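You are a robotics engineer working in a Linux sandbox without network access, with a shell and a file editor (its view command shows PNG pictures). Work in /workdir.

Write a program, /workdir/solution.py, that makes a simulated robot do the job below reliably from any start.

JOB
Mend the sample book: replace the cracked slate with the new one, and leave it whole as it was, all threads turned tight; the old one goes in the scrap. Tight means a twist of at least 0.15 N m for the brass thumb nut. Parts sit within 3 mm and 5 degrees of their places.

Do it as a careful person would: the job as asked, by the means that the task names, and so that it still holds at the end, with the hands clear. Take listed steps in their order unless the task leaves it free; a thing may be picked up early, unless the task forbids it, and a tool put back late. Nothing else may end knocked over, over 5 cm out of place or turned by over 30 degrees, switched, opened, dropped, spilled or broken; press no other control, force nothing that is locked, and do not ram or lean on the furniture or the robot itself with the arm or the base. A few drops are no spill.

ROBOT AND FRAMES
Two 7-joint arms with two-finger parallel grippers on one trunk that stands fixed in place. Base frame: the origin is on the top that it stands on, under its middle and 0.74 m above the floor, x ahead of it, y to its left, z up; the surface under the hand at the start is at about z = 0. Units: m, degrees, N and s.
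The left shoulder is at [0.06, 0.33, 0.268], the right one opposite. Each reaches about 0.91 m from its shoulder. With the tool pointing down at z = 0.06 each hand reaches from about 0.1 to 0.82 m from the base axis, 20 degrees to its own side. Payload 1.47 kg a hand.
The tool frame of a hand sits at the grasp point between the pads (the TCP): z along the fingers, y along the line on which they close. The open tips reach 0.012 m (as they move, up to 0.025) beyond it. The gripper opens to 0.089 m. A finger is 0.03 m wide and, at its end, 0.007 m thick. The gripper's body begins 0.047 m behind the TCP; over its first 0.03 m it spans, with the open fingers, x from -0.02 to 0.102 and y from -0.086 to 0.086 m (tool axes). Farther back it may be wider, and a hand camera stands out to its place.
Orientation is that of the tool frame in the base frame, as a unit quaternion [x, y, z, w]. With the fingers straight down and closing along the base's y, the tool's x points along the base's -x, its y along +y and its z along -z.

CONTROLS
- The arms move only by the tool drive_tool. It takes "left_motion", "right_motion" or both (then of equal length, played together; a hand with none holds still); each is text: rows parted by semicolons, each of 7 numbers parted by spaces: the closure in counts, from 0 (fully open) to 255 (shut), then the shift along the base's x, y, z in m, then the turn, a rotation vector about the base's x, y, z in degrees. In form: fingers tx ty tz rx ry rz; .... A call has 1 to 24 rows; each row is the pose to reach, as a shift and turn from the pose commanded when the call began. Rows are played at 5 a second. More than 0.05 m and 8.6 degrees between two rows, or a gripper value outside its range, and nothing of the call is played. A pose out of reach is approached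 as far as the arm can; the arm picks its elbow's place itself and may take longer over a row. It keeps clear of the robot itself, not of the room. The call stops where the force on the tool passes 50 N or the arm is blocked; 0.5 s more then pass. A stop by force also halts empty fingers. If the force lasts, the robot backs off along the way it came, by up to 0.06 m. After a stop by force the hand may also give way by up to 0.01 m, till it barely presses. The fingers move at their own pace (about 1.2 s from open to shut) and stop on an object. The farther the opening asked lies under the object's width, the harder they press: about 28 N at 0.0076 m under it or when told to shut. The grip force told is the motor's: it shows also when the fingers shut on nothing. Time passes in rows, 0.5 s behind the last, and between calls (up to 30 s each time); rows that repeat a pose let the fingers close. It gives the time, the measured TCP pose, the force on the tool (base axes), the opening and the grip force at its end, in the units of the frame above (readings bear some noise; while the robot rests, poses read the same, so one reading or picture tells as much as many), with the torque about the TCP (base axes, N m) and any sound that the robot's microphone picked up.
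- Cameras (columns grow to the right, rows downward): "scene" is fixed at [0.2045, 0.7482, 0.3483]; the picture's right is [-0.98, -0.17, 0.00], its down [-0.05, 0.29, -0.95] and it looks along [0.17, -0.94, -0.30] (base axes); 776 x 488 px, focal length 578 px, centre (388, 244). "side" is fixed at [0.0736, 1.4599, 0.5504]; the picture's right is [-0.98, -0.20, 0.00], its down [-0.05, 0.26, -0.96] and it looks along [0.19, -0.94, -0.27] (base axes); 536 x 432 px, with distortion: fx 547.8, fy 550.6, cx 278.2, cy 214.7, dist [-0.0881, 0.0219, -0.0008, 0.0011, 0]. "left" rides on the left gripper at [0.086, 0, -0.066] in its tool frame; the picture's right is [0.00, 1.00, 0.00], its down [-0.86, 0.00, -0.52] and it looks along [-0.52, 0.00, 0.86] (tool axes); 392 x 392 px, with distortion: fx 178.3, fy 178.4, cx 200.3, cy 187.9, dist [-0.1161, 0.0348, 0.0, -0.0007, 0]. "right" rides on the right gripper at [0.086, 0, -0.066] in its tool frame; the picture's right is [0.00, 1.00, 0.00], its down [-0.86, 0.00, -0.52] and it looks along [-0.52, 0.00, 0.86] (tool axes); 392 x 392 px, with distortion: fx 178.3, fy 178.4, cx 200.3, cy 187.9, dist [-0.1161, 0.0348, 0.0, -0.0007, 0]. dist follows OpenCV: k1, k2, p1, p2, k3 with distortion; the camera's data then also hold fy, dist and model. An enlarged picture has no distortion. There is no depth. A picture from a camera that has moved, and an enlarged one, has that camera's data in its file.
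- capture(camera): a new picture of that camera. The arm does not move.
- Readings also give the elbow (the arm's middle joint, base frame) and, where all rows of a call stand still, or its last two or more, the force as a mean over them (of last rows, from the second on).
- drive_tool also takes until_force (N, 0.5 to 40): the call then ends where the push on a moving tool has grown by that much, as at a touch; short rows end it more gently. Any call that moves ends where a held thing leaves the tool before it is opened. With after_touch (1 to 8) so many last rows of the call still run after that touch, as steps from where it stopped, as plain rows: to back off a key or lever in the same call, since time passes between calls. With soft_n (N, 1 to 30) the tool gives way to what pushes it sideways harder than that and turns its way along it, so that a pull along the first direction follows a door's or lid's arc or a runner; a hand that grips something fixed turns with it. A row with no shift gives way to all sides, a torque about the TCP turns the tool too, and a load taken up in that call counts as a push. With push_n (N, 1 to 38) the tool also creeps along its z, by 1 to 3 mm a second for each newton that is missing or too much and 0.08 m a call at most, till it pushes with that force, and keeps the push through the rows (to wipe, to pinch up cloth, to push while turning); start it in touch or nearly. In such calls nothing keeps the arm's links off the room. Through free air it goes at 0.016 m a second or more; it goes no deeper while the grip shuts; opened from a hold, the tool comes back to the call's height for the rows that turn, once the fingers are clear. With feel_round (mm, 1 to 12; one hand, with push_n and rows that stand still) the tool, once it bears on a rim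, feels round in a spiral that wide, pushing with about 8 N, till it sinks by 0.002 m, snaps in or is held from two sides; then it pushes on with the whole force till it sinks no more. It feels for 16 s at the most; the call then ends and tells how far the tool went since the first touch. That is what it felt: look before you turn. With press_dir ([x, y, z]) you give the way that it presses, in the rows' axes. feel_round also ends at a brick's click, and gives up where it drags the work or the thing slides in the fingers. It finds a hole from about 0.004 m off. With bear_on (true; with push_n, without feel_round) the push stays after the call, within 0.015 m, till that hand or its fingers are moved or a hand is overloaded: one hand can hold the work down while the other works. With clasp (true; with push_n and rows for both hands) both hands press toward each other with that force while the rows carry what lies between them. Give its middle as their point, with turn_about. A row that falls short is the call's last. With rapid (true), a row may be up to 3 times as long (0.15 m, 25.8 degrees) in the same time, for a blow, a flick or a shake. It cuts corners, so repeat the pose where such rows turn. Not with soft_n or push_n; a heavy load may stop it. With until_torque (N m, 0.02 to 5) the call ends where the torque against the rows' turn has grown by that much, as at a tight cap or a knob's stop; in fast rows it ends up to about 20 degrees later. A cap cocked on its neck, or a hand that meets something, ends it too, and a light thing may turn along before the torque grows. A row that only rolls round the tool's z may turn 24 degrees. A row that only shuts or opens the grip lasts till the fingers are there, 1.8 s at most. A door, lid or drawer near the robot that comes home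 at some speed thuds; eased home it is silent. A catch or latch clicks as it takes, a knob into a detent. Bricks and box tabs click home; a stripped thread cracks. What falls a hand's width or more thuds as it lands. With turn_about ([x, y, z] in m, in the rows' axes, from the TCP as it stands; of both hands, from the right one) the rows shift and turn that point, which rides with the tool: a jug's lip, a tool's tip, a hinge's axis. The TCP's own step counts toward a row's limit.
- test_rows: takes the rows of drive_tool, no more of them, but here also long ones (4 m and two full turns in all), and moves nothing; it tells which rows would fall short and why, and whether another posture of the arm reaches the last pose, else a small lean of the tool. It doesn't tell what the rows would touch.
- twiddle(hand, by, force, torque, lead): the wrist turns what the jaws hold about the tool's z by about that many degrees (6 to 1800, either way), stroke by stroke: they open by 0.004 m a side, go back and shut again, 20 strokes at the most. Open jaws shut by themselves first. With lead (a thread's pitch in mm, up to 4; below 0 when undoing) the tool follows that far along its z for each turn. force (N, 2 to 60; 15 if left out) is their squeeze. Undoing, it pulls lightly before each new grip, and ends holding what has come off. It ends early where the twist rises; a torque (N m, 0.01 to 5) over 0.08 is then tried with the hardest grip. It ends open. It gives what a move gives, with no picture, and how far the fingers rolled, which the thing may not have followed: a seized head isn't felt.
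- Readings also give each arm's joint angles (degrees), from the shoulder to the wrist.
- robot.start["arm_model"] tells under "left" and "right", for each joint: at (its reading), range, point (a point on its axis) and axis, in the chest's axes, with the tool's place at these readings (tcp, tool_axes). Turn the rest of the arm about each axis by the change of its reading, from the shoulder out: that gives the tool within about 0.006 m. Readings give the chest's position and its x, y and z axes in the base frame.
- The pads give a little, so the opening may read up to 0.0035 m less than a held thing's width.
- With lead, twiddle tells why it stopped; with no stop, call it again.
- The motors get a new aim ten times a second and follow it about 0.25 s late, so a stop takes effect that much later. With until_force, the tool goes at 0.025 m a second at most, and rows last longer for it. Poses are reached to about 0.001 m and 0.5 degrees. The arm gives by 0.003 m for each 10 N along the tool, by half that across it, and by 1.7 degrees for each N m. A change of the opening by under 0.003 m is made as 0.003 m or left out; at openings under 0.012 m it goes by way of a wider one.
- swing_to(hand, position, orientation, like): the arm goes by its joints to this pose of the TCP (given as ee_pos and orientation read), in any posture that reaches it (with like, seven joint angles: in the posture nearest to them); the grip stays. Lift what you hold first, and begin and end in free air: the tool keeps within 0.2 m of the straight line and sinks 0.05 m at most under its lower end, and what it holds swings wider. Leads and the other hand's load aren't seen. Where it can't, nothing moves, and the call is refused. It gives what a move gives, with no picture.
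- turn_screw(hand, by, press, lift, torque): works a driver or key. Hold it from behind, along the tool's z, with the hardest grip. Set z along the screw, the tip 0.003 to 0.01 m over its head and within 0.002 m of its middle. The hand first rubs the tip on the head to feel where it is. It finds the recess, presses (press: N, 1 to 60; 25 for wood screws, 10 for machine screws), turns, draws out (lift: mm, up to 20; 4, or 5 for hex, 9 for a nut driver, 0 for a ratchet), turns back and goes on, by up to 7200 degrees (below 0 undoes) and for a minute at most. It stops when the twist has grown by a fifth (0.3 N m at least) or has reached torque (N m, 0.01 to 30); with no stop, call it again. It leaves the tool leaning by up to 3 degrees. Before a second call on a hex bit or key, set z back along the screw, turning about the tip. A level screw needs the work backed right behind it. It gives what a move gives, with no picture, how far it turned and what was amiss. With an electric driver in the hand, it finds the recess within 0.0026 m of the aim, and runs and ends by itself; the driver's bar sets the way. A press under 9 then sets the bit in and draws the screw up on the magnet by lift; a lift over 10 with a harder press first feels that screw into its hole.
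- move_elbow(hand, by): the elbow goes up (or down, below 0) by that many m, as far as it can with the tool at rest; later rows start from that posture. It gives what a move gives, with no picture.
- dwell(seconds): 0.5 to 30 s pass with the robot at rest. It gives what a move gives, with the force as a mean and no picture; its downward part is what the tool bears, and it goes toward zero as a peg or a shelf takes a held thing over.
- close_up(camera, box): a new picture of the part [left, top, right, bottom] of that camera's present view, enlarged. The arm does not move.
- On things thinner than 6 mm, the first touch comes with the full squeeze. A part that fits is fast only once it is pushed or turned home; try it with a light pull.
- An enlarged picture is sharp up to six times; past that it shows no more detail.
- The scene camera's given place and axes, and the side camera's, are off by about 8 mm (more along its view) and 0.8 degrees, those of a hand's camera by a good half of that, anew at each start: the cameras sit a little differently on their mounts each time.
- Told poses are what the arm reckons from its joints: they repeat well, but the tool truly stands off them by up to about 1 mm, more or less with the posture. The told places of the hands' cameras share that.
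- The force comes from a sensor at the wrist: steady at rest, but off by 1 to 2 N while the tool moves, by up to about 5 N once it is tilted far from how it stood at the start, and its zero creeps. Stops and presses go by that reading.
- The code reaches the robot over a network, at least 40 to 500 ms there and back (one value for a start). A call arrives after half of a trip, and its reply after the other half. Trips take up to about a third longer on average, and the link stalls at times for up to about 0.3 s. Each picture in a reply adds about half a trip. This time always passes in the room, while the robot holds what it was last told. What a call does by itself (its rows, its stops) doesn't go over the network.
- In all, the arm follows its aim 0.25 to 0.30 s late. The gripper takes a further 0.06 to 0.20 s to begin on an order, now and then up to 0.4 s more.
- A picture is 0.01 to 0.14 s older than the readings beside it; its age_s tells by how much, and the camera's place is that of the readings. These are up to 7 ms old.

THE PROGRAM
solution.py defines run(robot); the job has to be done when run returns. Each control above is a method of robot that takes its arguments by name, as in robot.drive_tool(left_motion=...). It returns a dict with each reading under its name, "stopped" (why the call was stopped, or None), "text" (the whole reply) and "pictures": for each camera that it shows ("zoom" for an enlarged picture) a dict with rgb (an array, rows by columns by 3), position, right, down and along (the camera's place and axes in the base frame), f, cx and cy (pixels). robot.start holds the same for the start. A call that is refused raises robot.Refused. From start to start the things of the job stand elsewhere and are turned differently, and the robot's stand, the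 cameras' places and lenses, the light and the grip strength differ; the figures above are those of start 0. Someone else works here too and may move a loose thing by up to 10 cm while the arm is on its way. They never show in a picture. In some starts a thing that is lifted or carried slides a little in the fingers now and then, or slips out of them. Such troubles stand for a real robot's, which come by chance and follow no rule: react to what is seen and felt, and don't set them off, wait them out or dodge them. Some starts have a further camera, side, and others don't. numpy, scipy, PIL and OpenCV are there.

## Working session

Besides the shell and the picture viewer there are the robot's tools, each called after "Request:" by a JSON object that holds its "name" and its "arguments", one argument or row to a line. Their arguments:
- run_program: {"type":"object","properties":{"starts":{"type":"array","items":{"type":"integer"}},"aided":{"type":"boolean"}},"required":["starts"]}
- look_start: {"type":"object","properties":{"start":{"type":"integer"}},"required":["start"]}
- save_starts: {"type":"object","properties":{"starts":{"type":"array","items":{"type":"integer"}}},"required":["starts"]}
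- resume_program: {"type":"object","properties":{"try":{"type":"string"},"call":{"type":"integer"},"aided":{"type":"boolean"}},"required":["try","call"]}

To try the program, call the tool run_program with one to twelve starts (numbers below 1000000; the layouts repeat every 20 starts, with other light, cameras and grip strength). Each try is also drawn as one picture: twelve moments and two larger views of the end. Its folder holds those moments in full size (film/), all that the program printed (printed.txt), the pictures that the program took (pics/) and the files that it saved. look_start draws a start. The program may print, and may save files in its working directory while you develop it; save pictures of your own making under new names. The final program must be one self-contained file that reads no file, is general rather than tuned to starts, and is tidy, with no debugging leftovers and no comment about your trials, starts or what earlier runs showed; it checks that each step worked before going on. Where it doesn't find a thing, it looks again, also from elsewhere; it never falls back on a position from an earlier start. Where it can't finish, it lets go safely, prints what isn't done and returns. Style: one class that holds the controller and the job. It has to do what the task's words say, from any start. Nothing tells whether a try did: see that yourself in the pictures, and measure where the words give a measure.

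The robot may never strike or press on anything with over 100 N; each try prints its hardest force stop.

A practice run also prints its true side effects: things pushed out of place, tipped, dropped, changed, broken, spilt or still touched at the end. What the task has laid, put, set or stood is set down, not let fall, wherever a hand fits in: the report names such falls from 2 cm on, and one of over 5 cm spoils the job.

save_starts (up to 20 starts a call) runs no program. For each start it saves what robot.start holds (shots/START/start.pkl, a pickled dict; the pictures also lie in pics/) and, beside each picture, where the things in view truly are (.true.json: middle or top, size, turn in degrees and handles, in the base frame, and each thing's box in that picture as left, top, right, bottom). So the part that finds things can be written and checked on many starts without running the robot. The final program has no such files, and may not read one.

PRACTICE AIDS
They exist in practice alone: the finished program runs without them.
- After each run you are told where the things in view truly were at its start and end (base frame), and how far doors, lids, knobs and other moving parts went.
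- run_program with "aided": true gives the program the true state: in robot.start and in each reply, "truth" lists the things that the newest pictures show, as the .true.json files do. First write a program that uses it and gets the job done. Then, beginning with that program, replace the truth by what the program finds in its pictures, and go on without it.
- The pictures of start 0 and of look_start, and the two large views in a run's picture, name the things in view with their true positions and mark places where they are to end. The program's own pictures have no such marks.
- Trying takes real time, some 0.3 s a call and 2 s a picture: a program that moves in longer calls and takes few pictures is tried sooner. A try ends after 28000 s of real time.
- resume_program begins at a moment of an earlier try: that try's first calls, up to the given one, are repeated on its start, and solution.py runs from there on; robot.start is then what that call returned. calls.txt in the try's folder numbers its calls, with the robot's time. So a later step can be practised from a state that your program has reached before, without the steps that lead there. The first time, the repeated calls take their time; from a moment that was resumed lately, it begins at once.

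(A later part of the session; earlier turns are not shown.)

```bash
cd /workdir && ls && wc -l main.py devtail.py && sed -n 1,420p main.py
```

```text
cam.py
devtail.py
e.py
ed.py
kin.py
lg.sh
lib0.py
main.py
main_v1.py
main_v2.py
mk.sh
mont.py
off.py
pics
runs
shots
solution.py
start0
t1.py
t2.py
t3.py
t4.py
t5.py
t6.py
t7.py
t8.py
t9.py
tools_ls.py
v
x1.py
 1436 main.py
   73 devtail.py
 1509 total
"""Mend the sample book: change its cracked slate for the new one.

The thumb nut is undone, the samples above the cracked slate are laid aside, the cracked slate
goes in the scrap tray, and the book is built up again round the new slate and screwed tight.
The right arm does the work. Things are found with its hand camera; the last millimetres are
felt with its wrist sensor. Lengths are in m, angles in degrees, poses are 4 x 4 matrices in
the base frame. The pose of a thing is that of the middle of its top face.
"""
import itertools
import math
from types import SimpleNamespace

import cv2
import numpy as np
from scipy.optimize import least_squares, minimize
from scipy.spatial.transform import Rotation

# The parts. A plate's x axis points from its hole for the post to its hole for the pin.
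SIZE = {'plate': (0.17, 0.05, 0.01), 'nut': (0.0294, 0.0294, 0.014), 'tray': (0.23, 0.115, 0.026)}
BACK_SIZE = (0.2, 0.08, 0.016)
LABEL_SIZE, LABEL_CENTRE = (0.07, 0.024), (0.008, 0.0, 0.0007)
POST_X, POST_WIDTH, POST_TOP, POST_SHOULDER = -0.06, 0.008, 0.078, 0.063
PIN_X, PIN_WIDTH, PIN_TOP = 0.06, 0.004, 0.0648
COVER_TOP, NUT_TOP = 0.066, 0.08
TRAY_FLOOR, TRAY_WALL = 0.004, 0.005
THREAD_PITCH, THREAD_LENGTH = 0.00125, 0.008
SNUG_TORQUE, TIGHT_TORQUE = 0.15, 0.28

# Colours as ln(red / green), ln(blue / green) and ln(green), less those of the table.
BLUE = np.array([-0.37, 0.63, -0.55])
SLATE = np.array([-0.105, 0.24, -0.55])
RED = np.array([1.0, 0.12, -0.9])
BRASS = np.array([0.13, -0.55, -0.15])
PAPER = np.array([-0.05, 0.16, 0.15])

# The hand.
FINGERS_DOWN = np.diag([1.0, -1.0, -1.0, 1.0])
FULL_OPENING = 0.0888
GRIP_HEIGHT = {'plate': 0.0145, 'nut': 0.0135}
OPENING = {'plate': 0.066, 'nut': 0.044}
CARRY_HEIGHT, HOVER_HEIGHT, SWING_HEIGHT = 0.115, 0.14, 0.33
SIDE_STIFFNESS, TWIST_STIFFNESS = 6700.0, 0.6

# The arm's stances: the wrist plain (0) or, for work near the shoulder, flipped to either side.
REACH = {0: (0.222, 0.68), 1: (0.14, 0.32), -1: (0.14, 0.32)}
WRIST_RANGE = {0: (-135.0, 135.0), 1: (0.0, 115.0), -1: (-115.0, 0.0)}
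AZIMUTH_RANGE = {0: (-90.0, 90.0), 1: (-65.0, 75.0), -1: (-75.0, 65.0)}
STROKE = {0: (-75.0, 75.0), 1: (5.0, 88.0), -1: (-88.0, -5.0)}
CAMERA_OFFSET, CAMERA_KEEP_OUT, TRUNK_KEEP_OUT, LEFT_ARM_KEEP_OUT = 0.086, 0.165, 0.13, 0.188

# The map of the table: its cell, and the x and y of its cells.
CELL = 0.005
MAP_X, MAP_Y = np.arange(0.0, 0.75, CELL), np.arange(-0.85, 0.5, CELL)


class BookMender:
    """The controller of the robot and the steps of the job."""

    def __init__(self, robot):
        self.robot = robot
        self.reading = robot.start
        self.shoulder = np.add(robot.start['chest position'], robot.start['arm_model']['right']['point'][0])[:2]
        self.aim, self.closure, self.stance = self.tool(), 0, 0
        self.awkward, self.strained = [], False
        self.lens = robot.start['pictures']['right']
        self.bracket = np.linalg.inv(self.tool()) @ self.told_pose(self.lens)
        self.mount_error, self.table_colour = np.eye(4), None
        self.held, self.in_hand, self.misses = None, None, 0
        self.free = np.zeros((len(MAP_X), len(MAP_Y)), bool)
        self.tall = ~self.free
        self.top = self.thing('cover', 'plate', BLUE)
        self.new_slate = self.thing('new slate', 'plate', SLATE)
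        self.cracked_slate = None
        self.tray = self.thing('scrap tray', 'tray', RED)
        self.nut = self.thing('thumb nut', 'nut', BRASS)
        self.things = [self.top, self.new_slate, self.tray, self.nut]
        self.to_do = ['the book is not opened', 'the cracked slate is not in the scrap',
                      'the new slate is not in the book', 'the book is not closed', 'the nut is not tight']

    # ------------------------------------------------------------------ geometry

    @staticmethod
    def thing(name, shape, colour, pose=None):
        return SimpleNamespace(name=name, shape=shape, colour=colour, pose=pose)

    @staticmethod
    def frame(position, yaw=0.0):
        pose = np.eye(4)
        pose[:3, :3] = Rotation.from_euler('z', yaw, degrees=True).as_matrix()
        pose[:3, 3] = position
        return pose

    @staticmethod
    def nudge(change):
        """The pose made of a shift and a rotation vector in radians."""
        pose = np.eye(4)
        pose[:3, :3] = Rotation.from_rotvec(change[3:6]).as_matrix()
        pose[:3, 3] = change[:3]
        return pose

    @staticmethod
    def shifted(pose, x=0.0, y=0.0, z=0.0):
        moved = pose.copy()
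        moved[:3, 3] += (x, y, z)
        return moved

    @staticmethod
    def carry(pose, points):
        return np.asarray(points, float) @ pose[:3, :3].T + pose[:3, 3]

    @staticmethod
    def wrap(angle):
        return (angle + 180.0) % 360.0 - 180.0

    @staticmethod
    def yaw(pose):
        return math.degrees(math.atan2(pose[1, 0], pose[0, 0]))

    @staticmethod
    def tilt(pose):
        return math.degrees(math.acos(min(1.0, abs(pose[2, 2]))))

    @staticmethod
    def turn(start, end):
        return Rotation.from_matrix(end[:3, :3] @ start[:3, :3].T).as_rotvec(degrees=True)

    @staticmethod
    def gap(one, other, axes=3):
        return float(np.linalg.norm(one[:axes, 3] - other[:axes, 3]))

    @staticmethod
    def corners(length, width, z=0.0):
        return np.array([(x * length / 2, y * width / 2, z) for x, y in ((1, 1), (-1, 1), (-1, -1), (1, -1))])

    def vertices(self, shape):
        length, width, depth = SIZE[shape]
        if shape == 'nut':
            return np.array([(length / 2 * math.cos(angle), length / 2 * math.sin(angle), z)
                             for z in (0.0, -depth) for angle in np.radians(range(0, 360, 30))])
        return np.vstack([self.corners(length, width, z) for z in (0.0, -depth)])

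    def at_height(self, pose, z):
        return self.shifted(pose, z=z - pose[2, 3])

    def level(self, pose, z=None):
        return self.frame((pose[0, 3], pose[1, 3], pose[2, 3] if z is None else z), self.yaw(pose))

    def upright(self, xy, z, yaw):
        """The tool pose with the fingers straight down and the camera's side toward yaw."""
        return self.frame((xy[0], xy[1], z), yaw) @ FINGERS_DOWN

    def polar(self, xy):
        """Distance and azimuth of a point from the shoulder."""
        x, y = np.moveaxis(np.asarray(xy) - self.shoulder, -1, 0)
        return np.hypot(x, y), np.degrees(np.arctan2(y, x))

    def from_polar(self, distance, azimuth, z, wrist):
        """The upright tool pose there, the camera's side turned by wrist from pointing away from the shoulder."""
        way = np.array([math.cos(math.radians(azimuth)), math.sin(math.radians(azimuth))])
        return self.upright(self.shoulder + distance * way, z, azimuth + wrist)

    def range_left(self, xy, stance):
        """How far a point is within the arm's range in a stance, and from the robot's other parts."""
        distance, azimuth = self.polar(xy)
        (near, far), (least, most) = REACH[stance], AZIMUTH_RANGE[stance]
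        return np.min([distance - near, far - distance, 0.002 * (azimuth - least), 0.002 * (most - azimuth),
                       np.linalg.norm(xy, axis=-1) - TRUNK_KEEP_OUT,
                       np.linalg.norm(xy - self.shoulder * (1, -1), axis=-1) - LEFT_ARM_KEEP_OUT], axis=0)

    def leeway(self, xy, yaw, stance):
        """How far an upright tool is within reach in a stance: below 0 if it is not, 0 where the arm fell short."""
        distance, azimuth = self.polar(xy)
        (least, most), wrist = WRIST_RANGE[stance], self.wrap(yaw - azimuth)
        camera = abs(distance + CAMERA_OFFSET * np.exp(1j * np.radians(wrist)))
        shunned = [np.where(np.linalg.norm(xy - pose[:2, 3], axis=-1) < 0.04, 0.0, 1.0) for then, pose in self.awkward
                   if then == stance and abs(self.wrap(yaw - self.yaw(pose))) < 45]
        return np.min([self.range_left(xy, stance), camera - CAMERA_KEEP_OUT,
                       0.002 * (wrist - least), 0.002 * (most - wrist), *shunned], axis=0)

    def reaches(self, tool, stance, spare=0.0):
        return self.leeway(tool[:2, 3], self.yaw(tool), stance) >= spare

    # ------------------------------------------------------------------ motion

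    def call(self, control, **arguments):
        reply = getattr(self.robot, control)(**arguments)
        if 'right_ee_pos' in reply:
            self.reading = reply
        return reply

    def tool(self):
        pose = self.frame(self.reading['right_ee_pos'])
        pose[:3, :3] = Rotation.from_quat(self.reading['right_orientation']).as_matrix()
        return pose

    def force(self):
        return np.array(self.reading.get('right_mean force', self.reading['right_wrist_force']))

    def moment(self):
        return np.array(self.reading['right_moment'])

    def width(self):
        return self.reading['right_grip_width']

    def play(self, poses, guard=None, **options):
        """Drive the tool through the poses, one to a row. True if it met the guard's force or torque."""
        for first in range(0, len(poses), 24):
            chunk = poses[first:first + 24]
            rows = ['%d %.5f %.5f %.5f %.3f %.3f %.3f'
                    % (self.closure, *(pose[:3, 3] - self.aim[:3, 3]), *self.turn(self.aim, pose)) for pose in chunk]
            reply = self.call('drive_tool', right_motion=';'.join(rows), **(guard or {}), **options)
            short = any('out of reach' in key for key in reply)
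            self.aim = self.tool() if reply['stopped'] or short or options else chunk[-1]
            self.check_hold()
            if short and (self.gap(self.aim, chunk[-1]) > 0.002 or abs(self.turn(self.aim, chunk[-1])).max() > 2):
                self.awkward.append((self.stance, poses[-1]))
                self.strained = True
                raise RuntimeError('the arm fell short of its aim')
            if reply['stopped']:
                if guard is None or 'left the tool' in reply['stopped']:
                    raise RuntimeError('the arm ' + reply['stopped'])
                return True
        return False

    def holds(self, thing):
        return abs(self.width() - SIZE[thing.shape][1]) < 0.006

    def check_hold(self):
        if self.held is not None and not self.holds(self.held):
            lost, self.held = self.held, None
            lost.pose = self.level(self.tool() @ self.in_hand, SIZE[lost.shape][2])
            raise RuntimeError('the %s left the fingers' % lost.name)

    def line(self, goal, step, turn_step):
        """The poses, no farther apart than these steps, of the straight way to goal."""
        shift, turn = goal[:3, 3] - self.aim[:3, 3], self.turn(self.aim, goal)
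        count = max(1, math.ceil(np.linalg.norm(shift) / step), math.ceil(np.linalg.norm(turn) / turn_step))
        poses = []
        for share in np.arange(1, count + 1) / count:
            pose = self.shifted(self.aim, *(share * shift))
            pose[:3, :3] = Rotation.from_rotvec(share * turn, degrees=True).as_matrix() @ self.aim[:3, :3]
            poses.append(pose)
        return poses

    def move(self, goal, step=0.02, turn_step=6.0, rest=0, **guard):
        """Move the tool in a straight line and stay there for some rows. True if it met the guard."""
        return self.play(self.line(goal, step, turn_step) + [goal] * rest, guard or None)

    def set_opening(self, opening):
        closure = int(round(255 * (1 - opening / FULL_OPENING)))
        if closure != self.closure:
            self.closure = closure
            self.play([self.aim])

    def rise(self, height=HOVER_HEIGHT):
        if self.aim[2, 3] < height - 0.002:
            self.move(self.at_height(self.aim, height), step=0.03)

    def route(self, start, end):
        """A way with one bend at most: clear of the robot and of tall things, and with a load over bare table."""
        bends = np.stack(np.meshgrid(MAP_X[::6], MAP_Y[::6]), -1).reshape(-1, 2)
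        bends = np.vstack([(start + end) / 2, bends])
        share = np.linspace(0, 1, 16)[:, None, None]
        cost, toll = 0.0, 1 + 30 * np.maximum(0, 0.13 - self.clearance(self.tall))
        if self.held is not None:
            toll += 40 * np.maximum(0, 0.02 + 0.35 * SIZE[self.held.shape][0] - self.clearance(self.taken(self.held)))
        for fixed in (start, end):
            points = fixed + share * (bends - fixed)
            beyond = np.maximum(0, 0.005 - self.range_left(points, self.stance))
            cost = cost + np.linalg.norm(bends - fixed, axis=1) * (self.on_map(toll, points) + 1000 * beyond).mean(0)
        return np.array([start, bends[np.argmin(cost)], end])

    def travel(self, goal):
        """Rise clear of the work and go over the table to a pose that is clear of it too."""
        self.rise(min(HOVER_HEIGHT, goal[2, 3]))
        start = self.aim
        if self.gap(start, goal) < 0.0015 and np.linalg.norm(self.turn(start, goal)) < 1.0:
            return
        ends = (start, goal)
        way = self.route(start[:2, 3], goal[:2, 3])
        lengths = np.cumsum([0.0, *np.linalg.norm(np.diff(way, axis=0), axis=1) + 1e-9])
        wrists = [self.wrap(self.yaw(pose) - self.polar(pose[:2, 3])[1]) for pose in ends]
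        leans = [Rotation.from_matrix((self.upright((0, 0), 0, self.yaw(pose)).T @ pose)[:3, :3]).as_rotvec()
                 for pose in ends]

        def between(share):
            xy = np.array([np.interp(share * lengths[-1], lengths, way[:, axis]) for axis in (0, 1)])
            z, wrist, lean = ((1 - share) * a + share * b for a, b in ((start[2, 3], goal[2, 3]), wrists, leans))
            return self.from_polar(*self.polar(xy), z, wrist) @ self.nudge(np.r_[0, 0, 0, lean])

        for count in range(2, 200, 2):
            time = np.linspace(0, 1, count + 1)
            poses = [between(share) for share in (time + time ** 2 * (3 - 2 * time)) / 2]
            if all(self.gap(a, b) < 0.04 and np.linalg.norm(self.turn(a, b)) < 8.0
                   for a, b in zip(poses, poses[1:])):
                break
        self.play(poses[1:] + [goal])

    def swing(self, hand, goal, like):
        reply = self.call('swing_to', hand=hand, position=goal[:3, 3].tolist(), like=like,
                          orientation=Rotation.from_matrix(goal[:3, :3]).as_quat().tolist())
        self.aim = self.tool()
        if reply['stopped']:
            raise RuntimeError('the swing was stopped: ' + reply['stopped'])

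    def take_stance(self, stance):
        """Change the wrist's stance, or mend a strained posture, with the hand empty and high over the table."""
        def station(stance, z):
            return self.from_polar(0.2 if stance else 0.3, -20.0, z, 50.0 * stance)

        if stance == self.stance and not self.strained:
            return
        if stance and self.stance:
            self.take_stance(0)
        like = [-20 - 30 * stance, -25, 20 * stance, 130, -168 * stance, -75 if stance else 80, 113 * stance]
        for height in (SWING_HEIGHT, SWING_HEIGHT - 0.05, SWING_HEIGHT + 0.04):
            self.travel(station(self.stance, height))
            try:
                self.swing('right', station(stance, height), like)
            except self.robot.Refused:
                continue
            self.stance, self.strained = stance, False
            return
        raise RuntimeError('the wrist cannot change its stance')

    def make_ready(self):
        """Raise both hands, draw the left one in over its own base, and bring the right one over the table."""
        lifts = {hand: max(0.0, 0.38 - self.reading[hand + '_ee_pos'][2]) for hand in ('left', 'right')}
        self.call('drive_tool', **{hand + '_motion': ';'.join('0 0 0 %.4f 0 0 0' % z for z in np.linspace(0, lift, 10))
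                                   for hand, lift in lifts.items()})
        self.swing('left', self.upright((0.257, 0.365), 0.52, 10.0), [-10, -35, 0, 110, 0, 100, 0])
        self.swing('right', self.lookouts()[0], [30, -35, 0, 110, 0, 100, 30])

    # ------------------------------------------------------------------ pictures

    @staticmethod
    def told_pose(picture):
        pose = np.eye(4)
        axes = np.column_stack([picture['right'], picture['down'], picture['along']])
        pose[:3, :3], pose[:3, 3] = Rotation.from_matrix(axes).as_matrix(), picture['position']
        return pose

    def camera(self, view):
        return view.told @ self.mount_error

    def project(self, view, points, camera=None):
        """The pixels that show the points."""
        camera = self.camera(view) if camera is None else camera
        x, y, z = np.moveaxis((points - camera[:3, 3]) @ camera[:3, :3], -1, 0)
        x, y = x / np.maximum(z, 0.002), y / np.maximum(z, 0.002)
        lens = view.lens
        if lens.get('dist') is not None:
            k1, k2, p1, p2, k3 = lens['dist']
            r2 = np.minimum(x * x + y * y, 4.0)
            gain = 1 + r2 * (k1 + r2 * (k2 + r2 * k3))
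            x, y = (x * gain + 2 * p1 * x * y + p2 * (r2 + 2 * x * x),
                    y * gain + 2 * p2 * x * y + p1 * (r2 + 2 * y * y))
        return np.stack([lens['f'] * x + lens['cx'], lens.get('fy', lens['f']) * y + lens['cy']], -1) - 0.5

    @staticmethod
    def sample(image, pixels):
        """The image at a two-dimensional array of pixels; zero outside it."""
        pixels = np.clip(pixels, -9, 9999).astype(np.float32)
        return cv2.remap(image, pixels[..., 0], pixels[..., 1], cv2.INTER_LINEAR)

    def look(self, pose=None, shape=None, margin=0.02):
        """A picture from the hand's camera; with a pose and a shape, enlarged round that thing."""
        if pose is None:
            return self.read_picture(self.call('capture', camera='right')['pictures']['right'])
        wide = SimpleNamespace(lens=self.lens, told=self.tool() @ self.bracket)
        length, width, _ = SIZE[shape]
        pixels = self.project(wide, self.carry(pose, self.corners(length + 2 * margin, width + 2 * margin)))
        limit = np.array(self.lens['rgb'].shape[1::-1])
        pixels = np.clip(pixels, 0, limit)
        side = np.clip(np.ptp(pixels, axis=0).max(), limit.min() / 6, limit.min())
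        corner = np.clip((pixels.min(0) + pixels.max(0) - side) / 2, 0, limit - side)
        box = [int(edge) for edge in (*corner, *(corner + side))]
        return self.read_picture(self.call('close_up', camera='right', box=box)['pictures']['zoom'])

    def read_picture(self, picture):
        """A view: the picture, its colours against the table's, and the pixels that the hand leaves free."""
        rgb = np.asarray(picture['rgb'], np.float32)
        view = SimpleNamespace(lens=picture, told=self.told_pose(picture), rgb=rgb)
        red, green, blue = cv2.split(np.log(cv2.GaussianBlur(rgb, (0, 0), 0.7) + 4))
        colours = np.dstack([red - green, blue - green, green])
        view.clear = self.uncovered(view, self.finger_hulls())
        if self.table_colour is None:
            pixels = self.project(view, self.map_points()[30:100, 70:210])
            seen = self.sample(colours, pixels)[self.sample(view.clear, pixels) > 0.99]
            self.table_colour = np.median(seen, axis=0)
        table = self.table_colour
        bare = (np.linalg.norm(colours[..., :2] - table[:2], axis=2) < 0.06) & (colours[..., 2] > table[2] - 0.8)
        view.colours = colours - np.float32([*table[:2], np.median(colours[bare, 2]) if bare.mean() > 0.05 else table[2]])
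        return view

    @staticmethod
    def finger_reach(opening):
        """How far the tips stand beyond the TCP."""
        return 0.025 - 3.6 * (opening - 0.03) ** 2

    def finger_hulls(self):
        """Convex bodies that hold the fingers and the gripper's front, in the base frame."""
        inner, tip = self.width() / 2, self.finger_reach(self.width()) + 0.001
        hulls = [[(x, y, z) for x in (-0.04, 0.036) for y in (-0.07, 0.07) for z in (-0.047, -0.05)]]
        for side in (-1, 1):
            pad = [(inner, tip), (inner + 0.008, tip), (inner, tip - 0.045), (inner + 0.016, tip - 0.045)]
            link = [(inner, tip - 0.045), (inner + 0.022, tip - 0.045), (inner * 0.6, -0.05), (inner + 0.03, -0.05)]
            hulls += [[(x, side * y, z) for x in (-0.015, 0.015) for y, z in part] for part in (pad, link)]
        return [self.carry(self.tool(), hull) for hull in hulls]

    def uncovered(self, view, hulls):
        mask = np.ones(view.rgb.shape[:2], np.float32)
        for hull in hulls:
            pixels = np.clip(self.project(view, hull), -3000, 3000).astype(np.int32)
            cv2.fillConvexPoly(mask, cv2.convexHull(pixels), 0.0)
        return mask

    def clear_for(self, view, thing):
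        """The pixels in which neither the hand nor what it holds hides the thing."""
        if self.held is None or self.held is thing:
```

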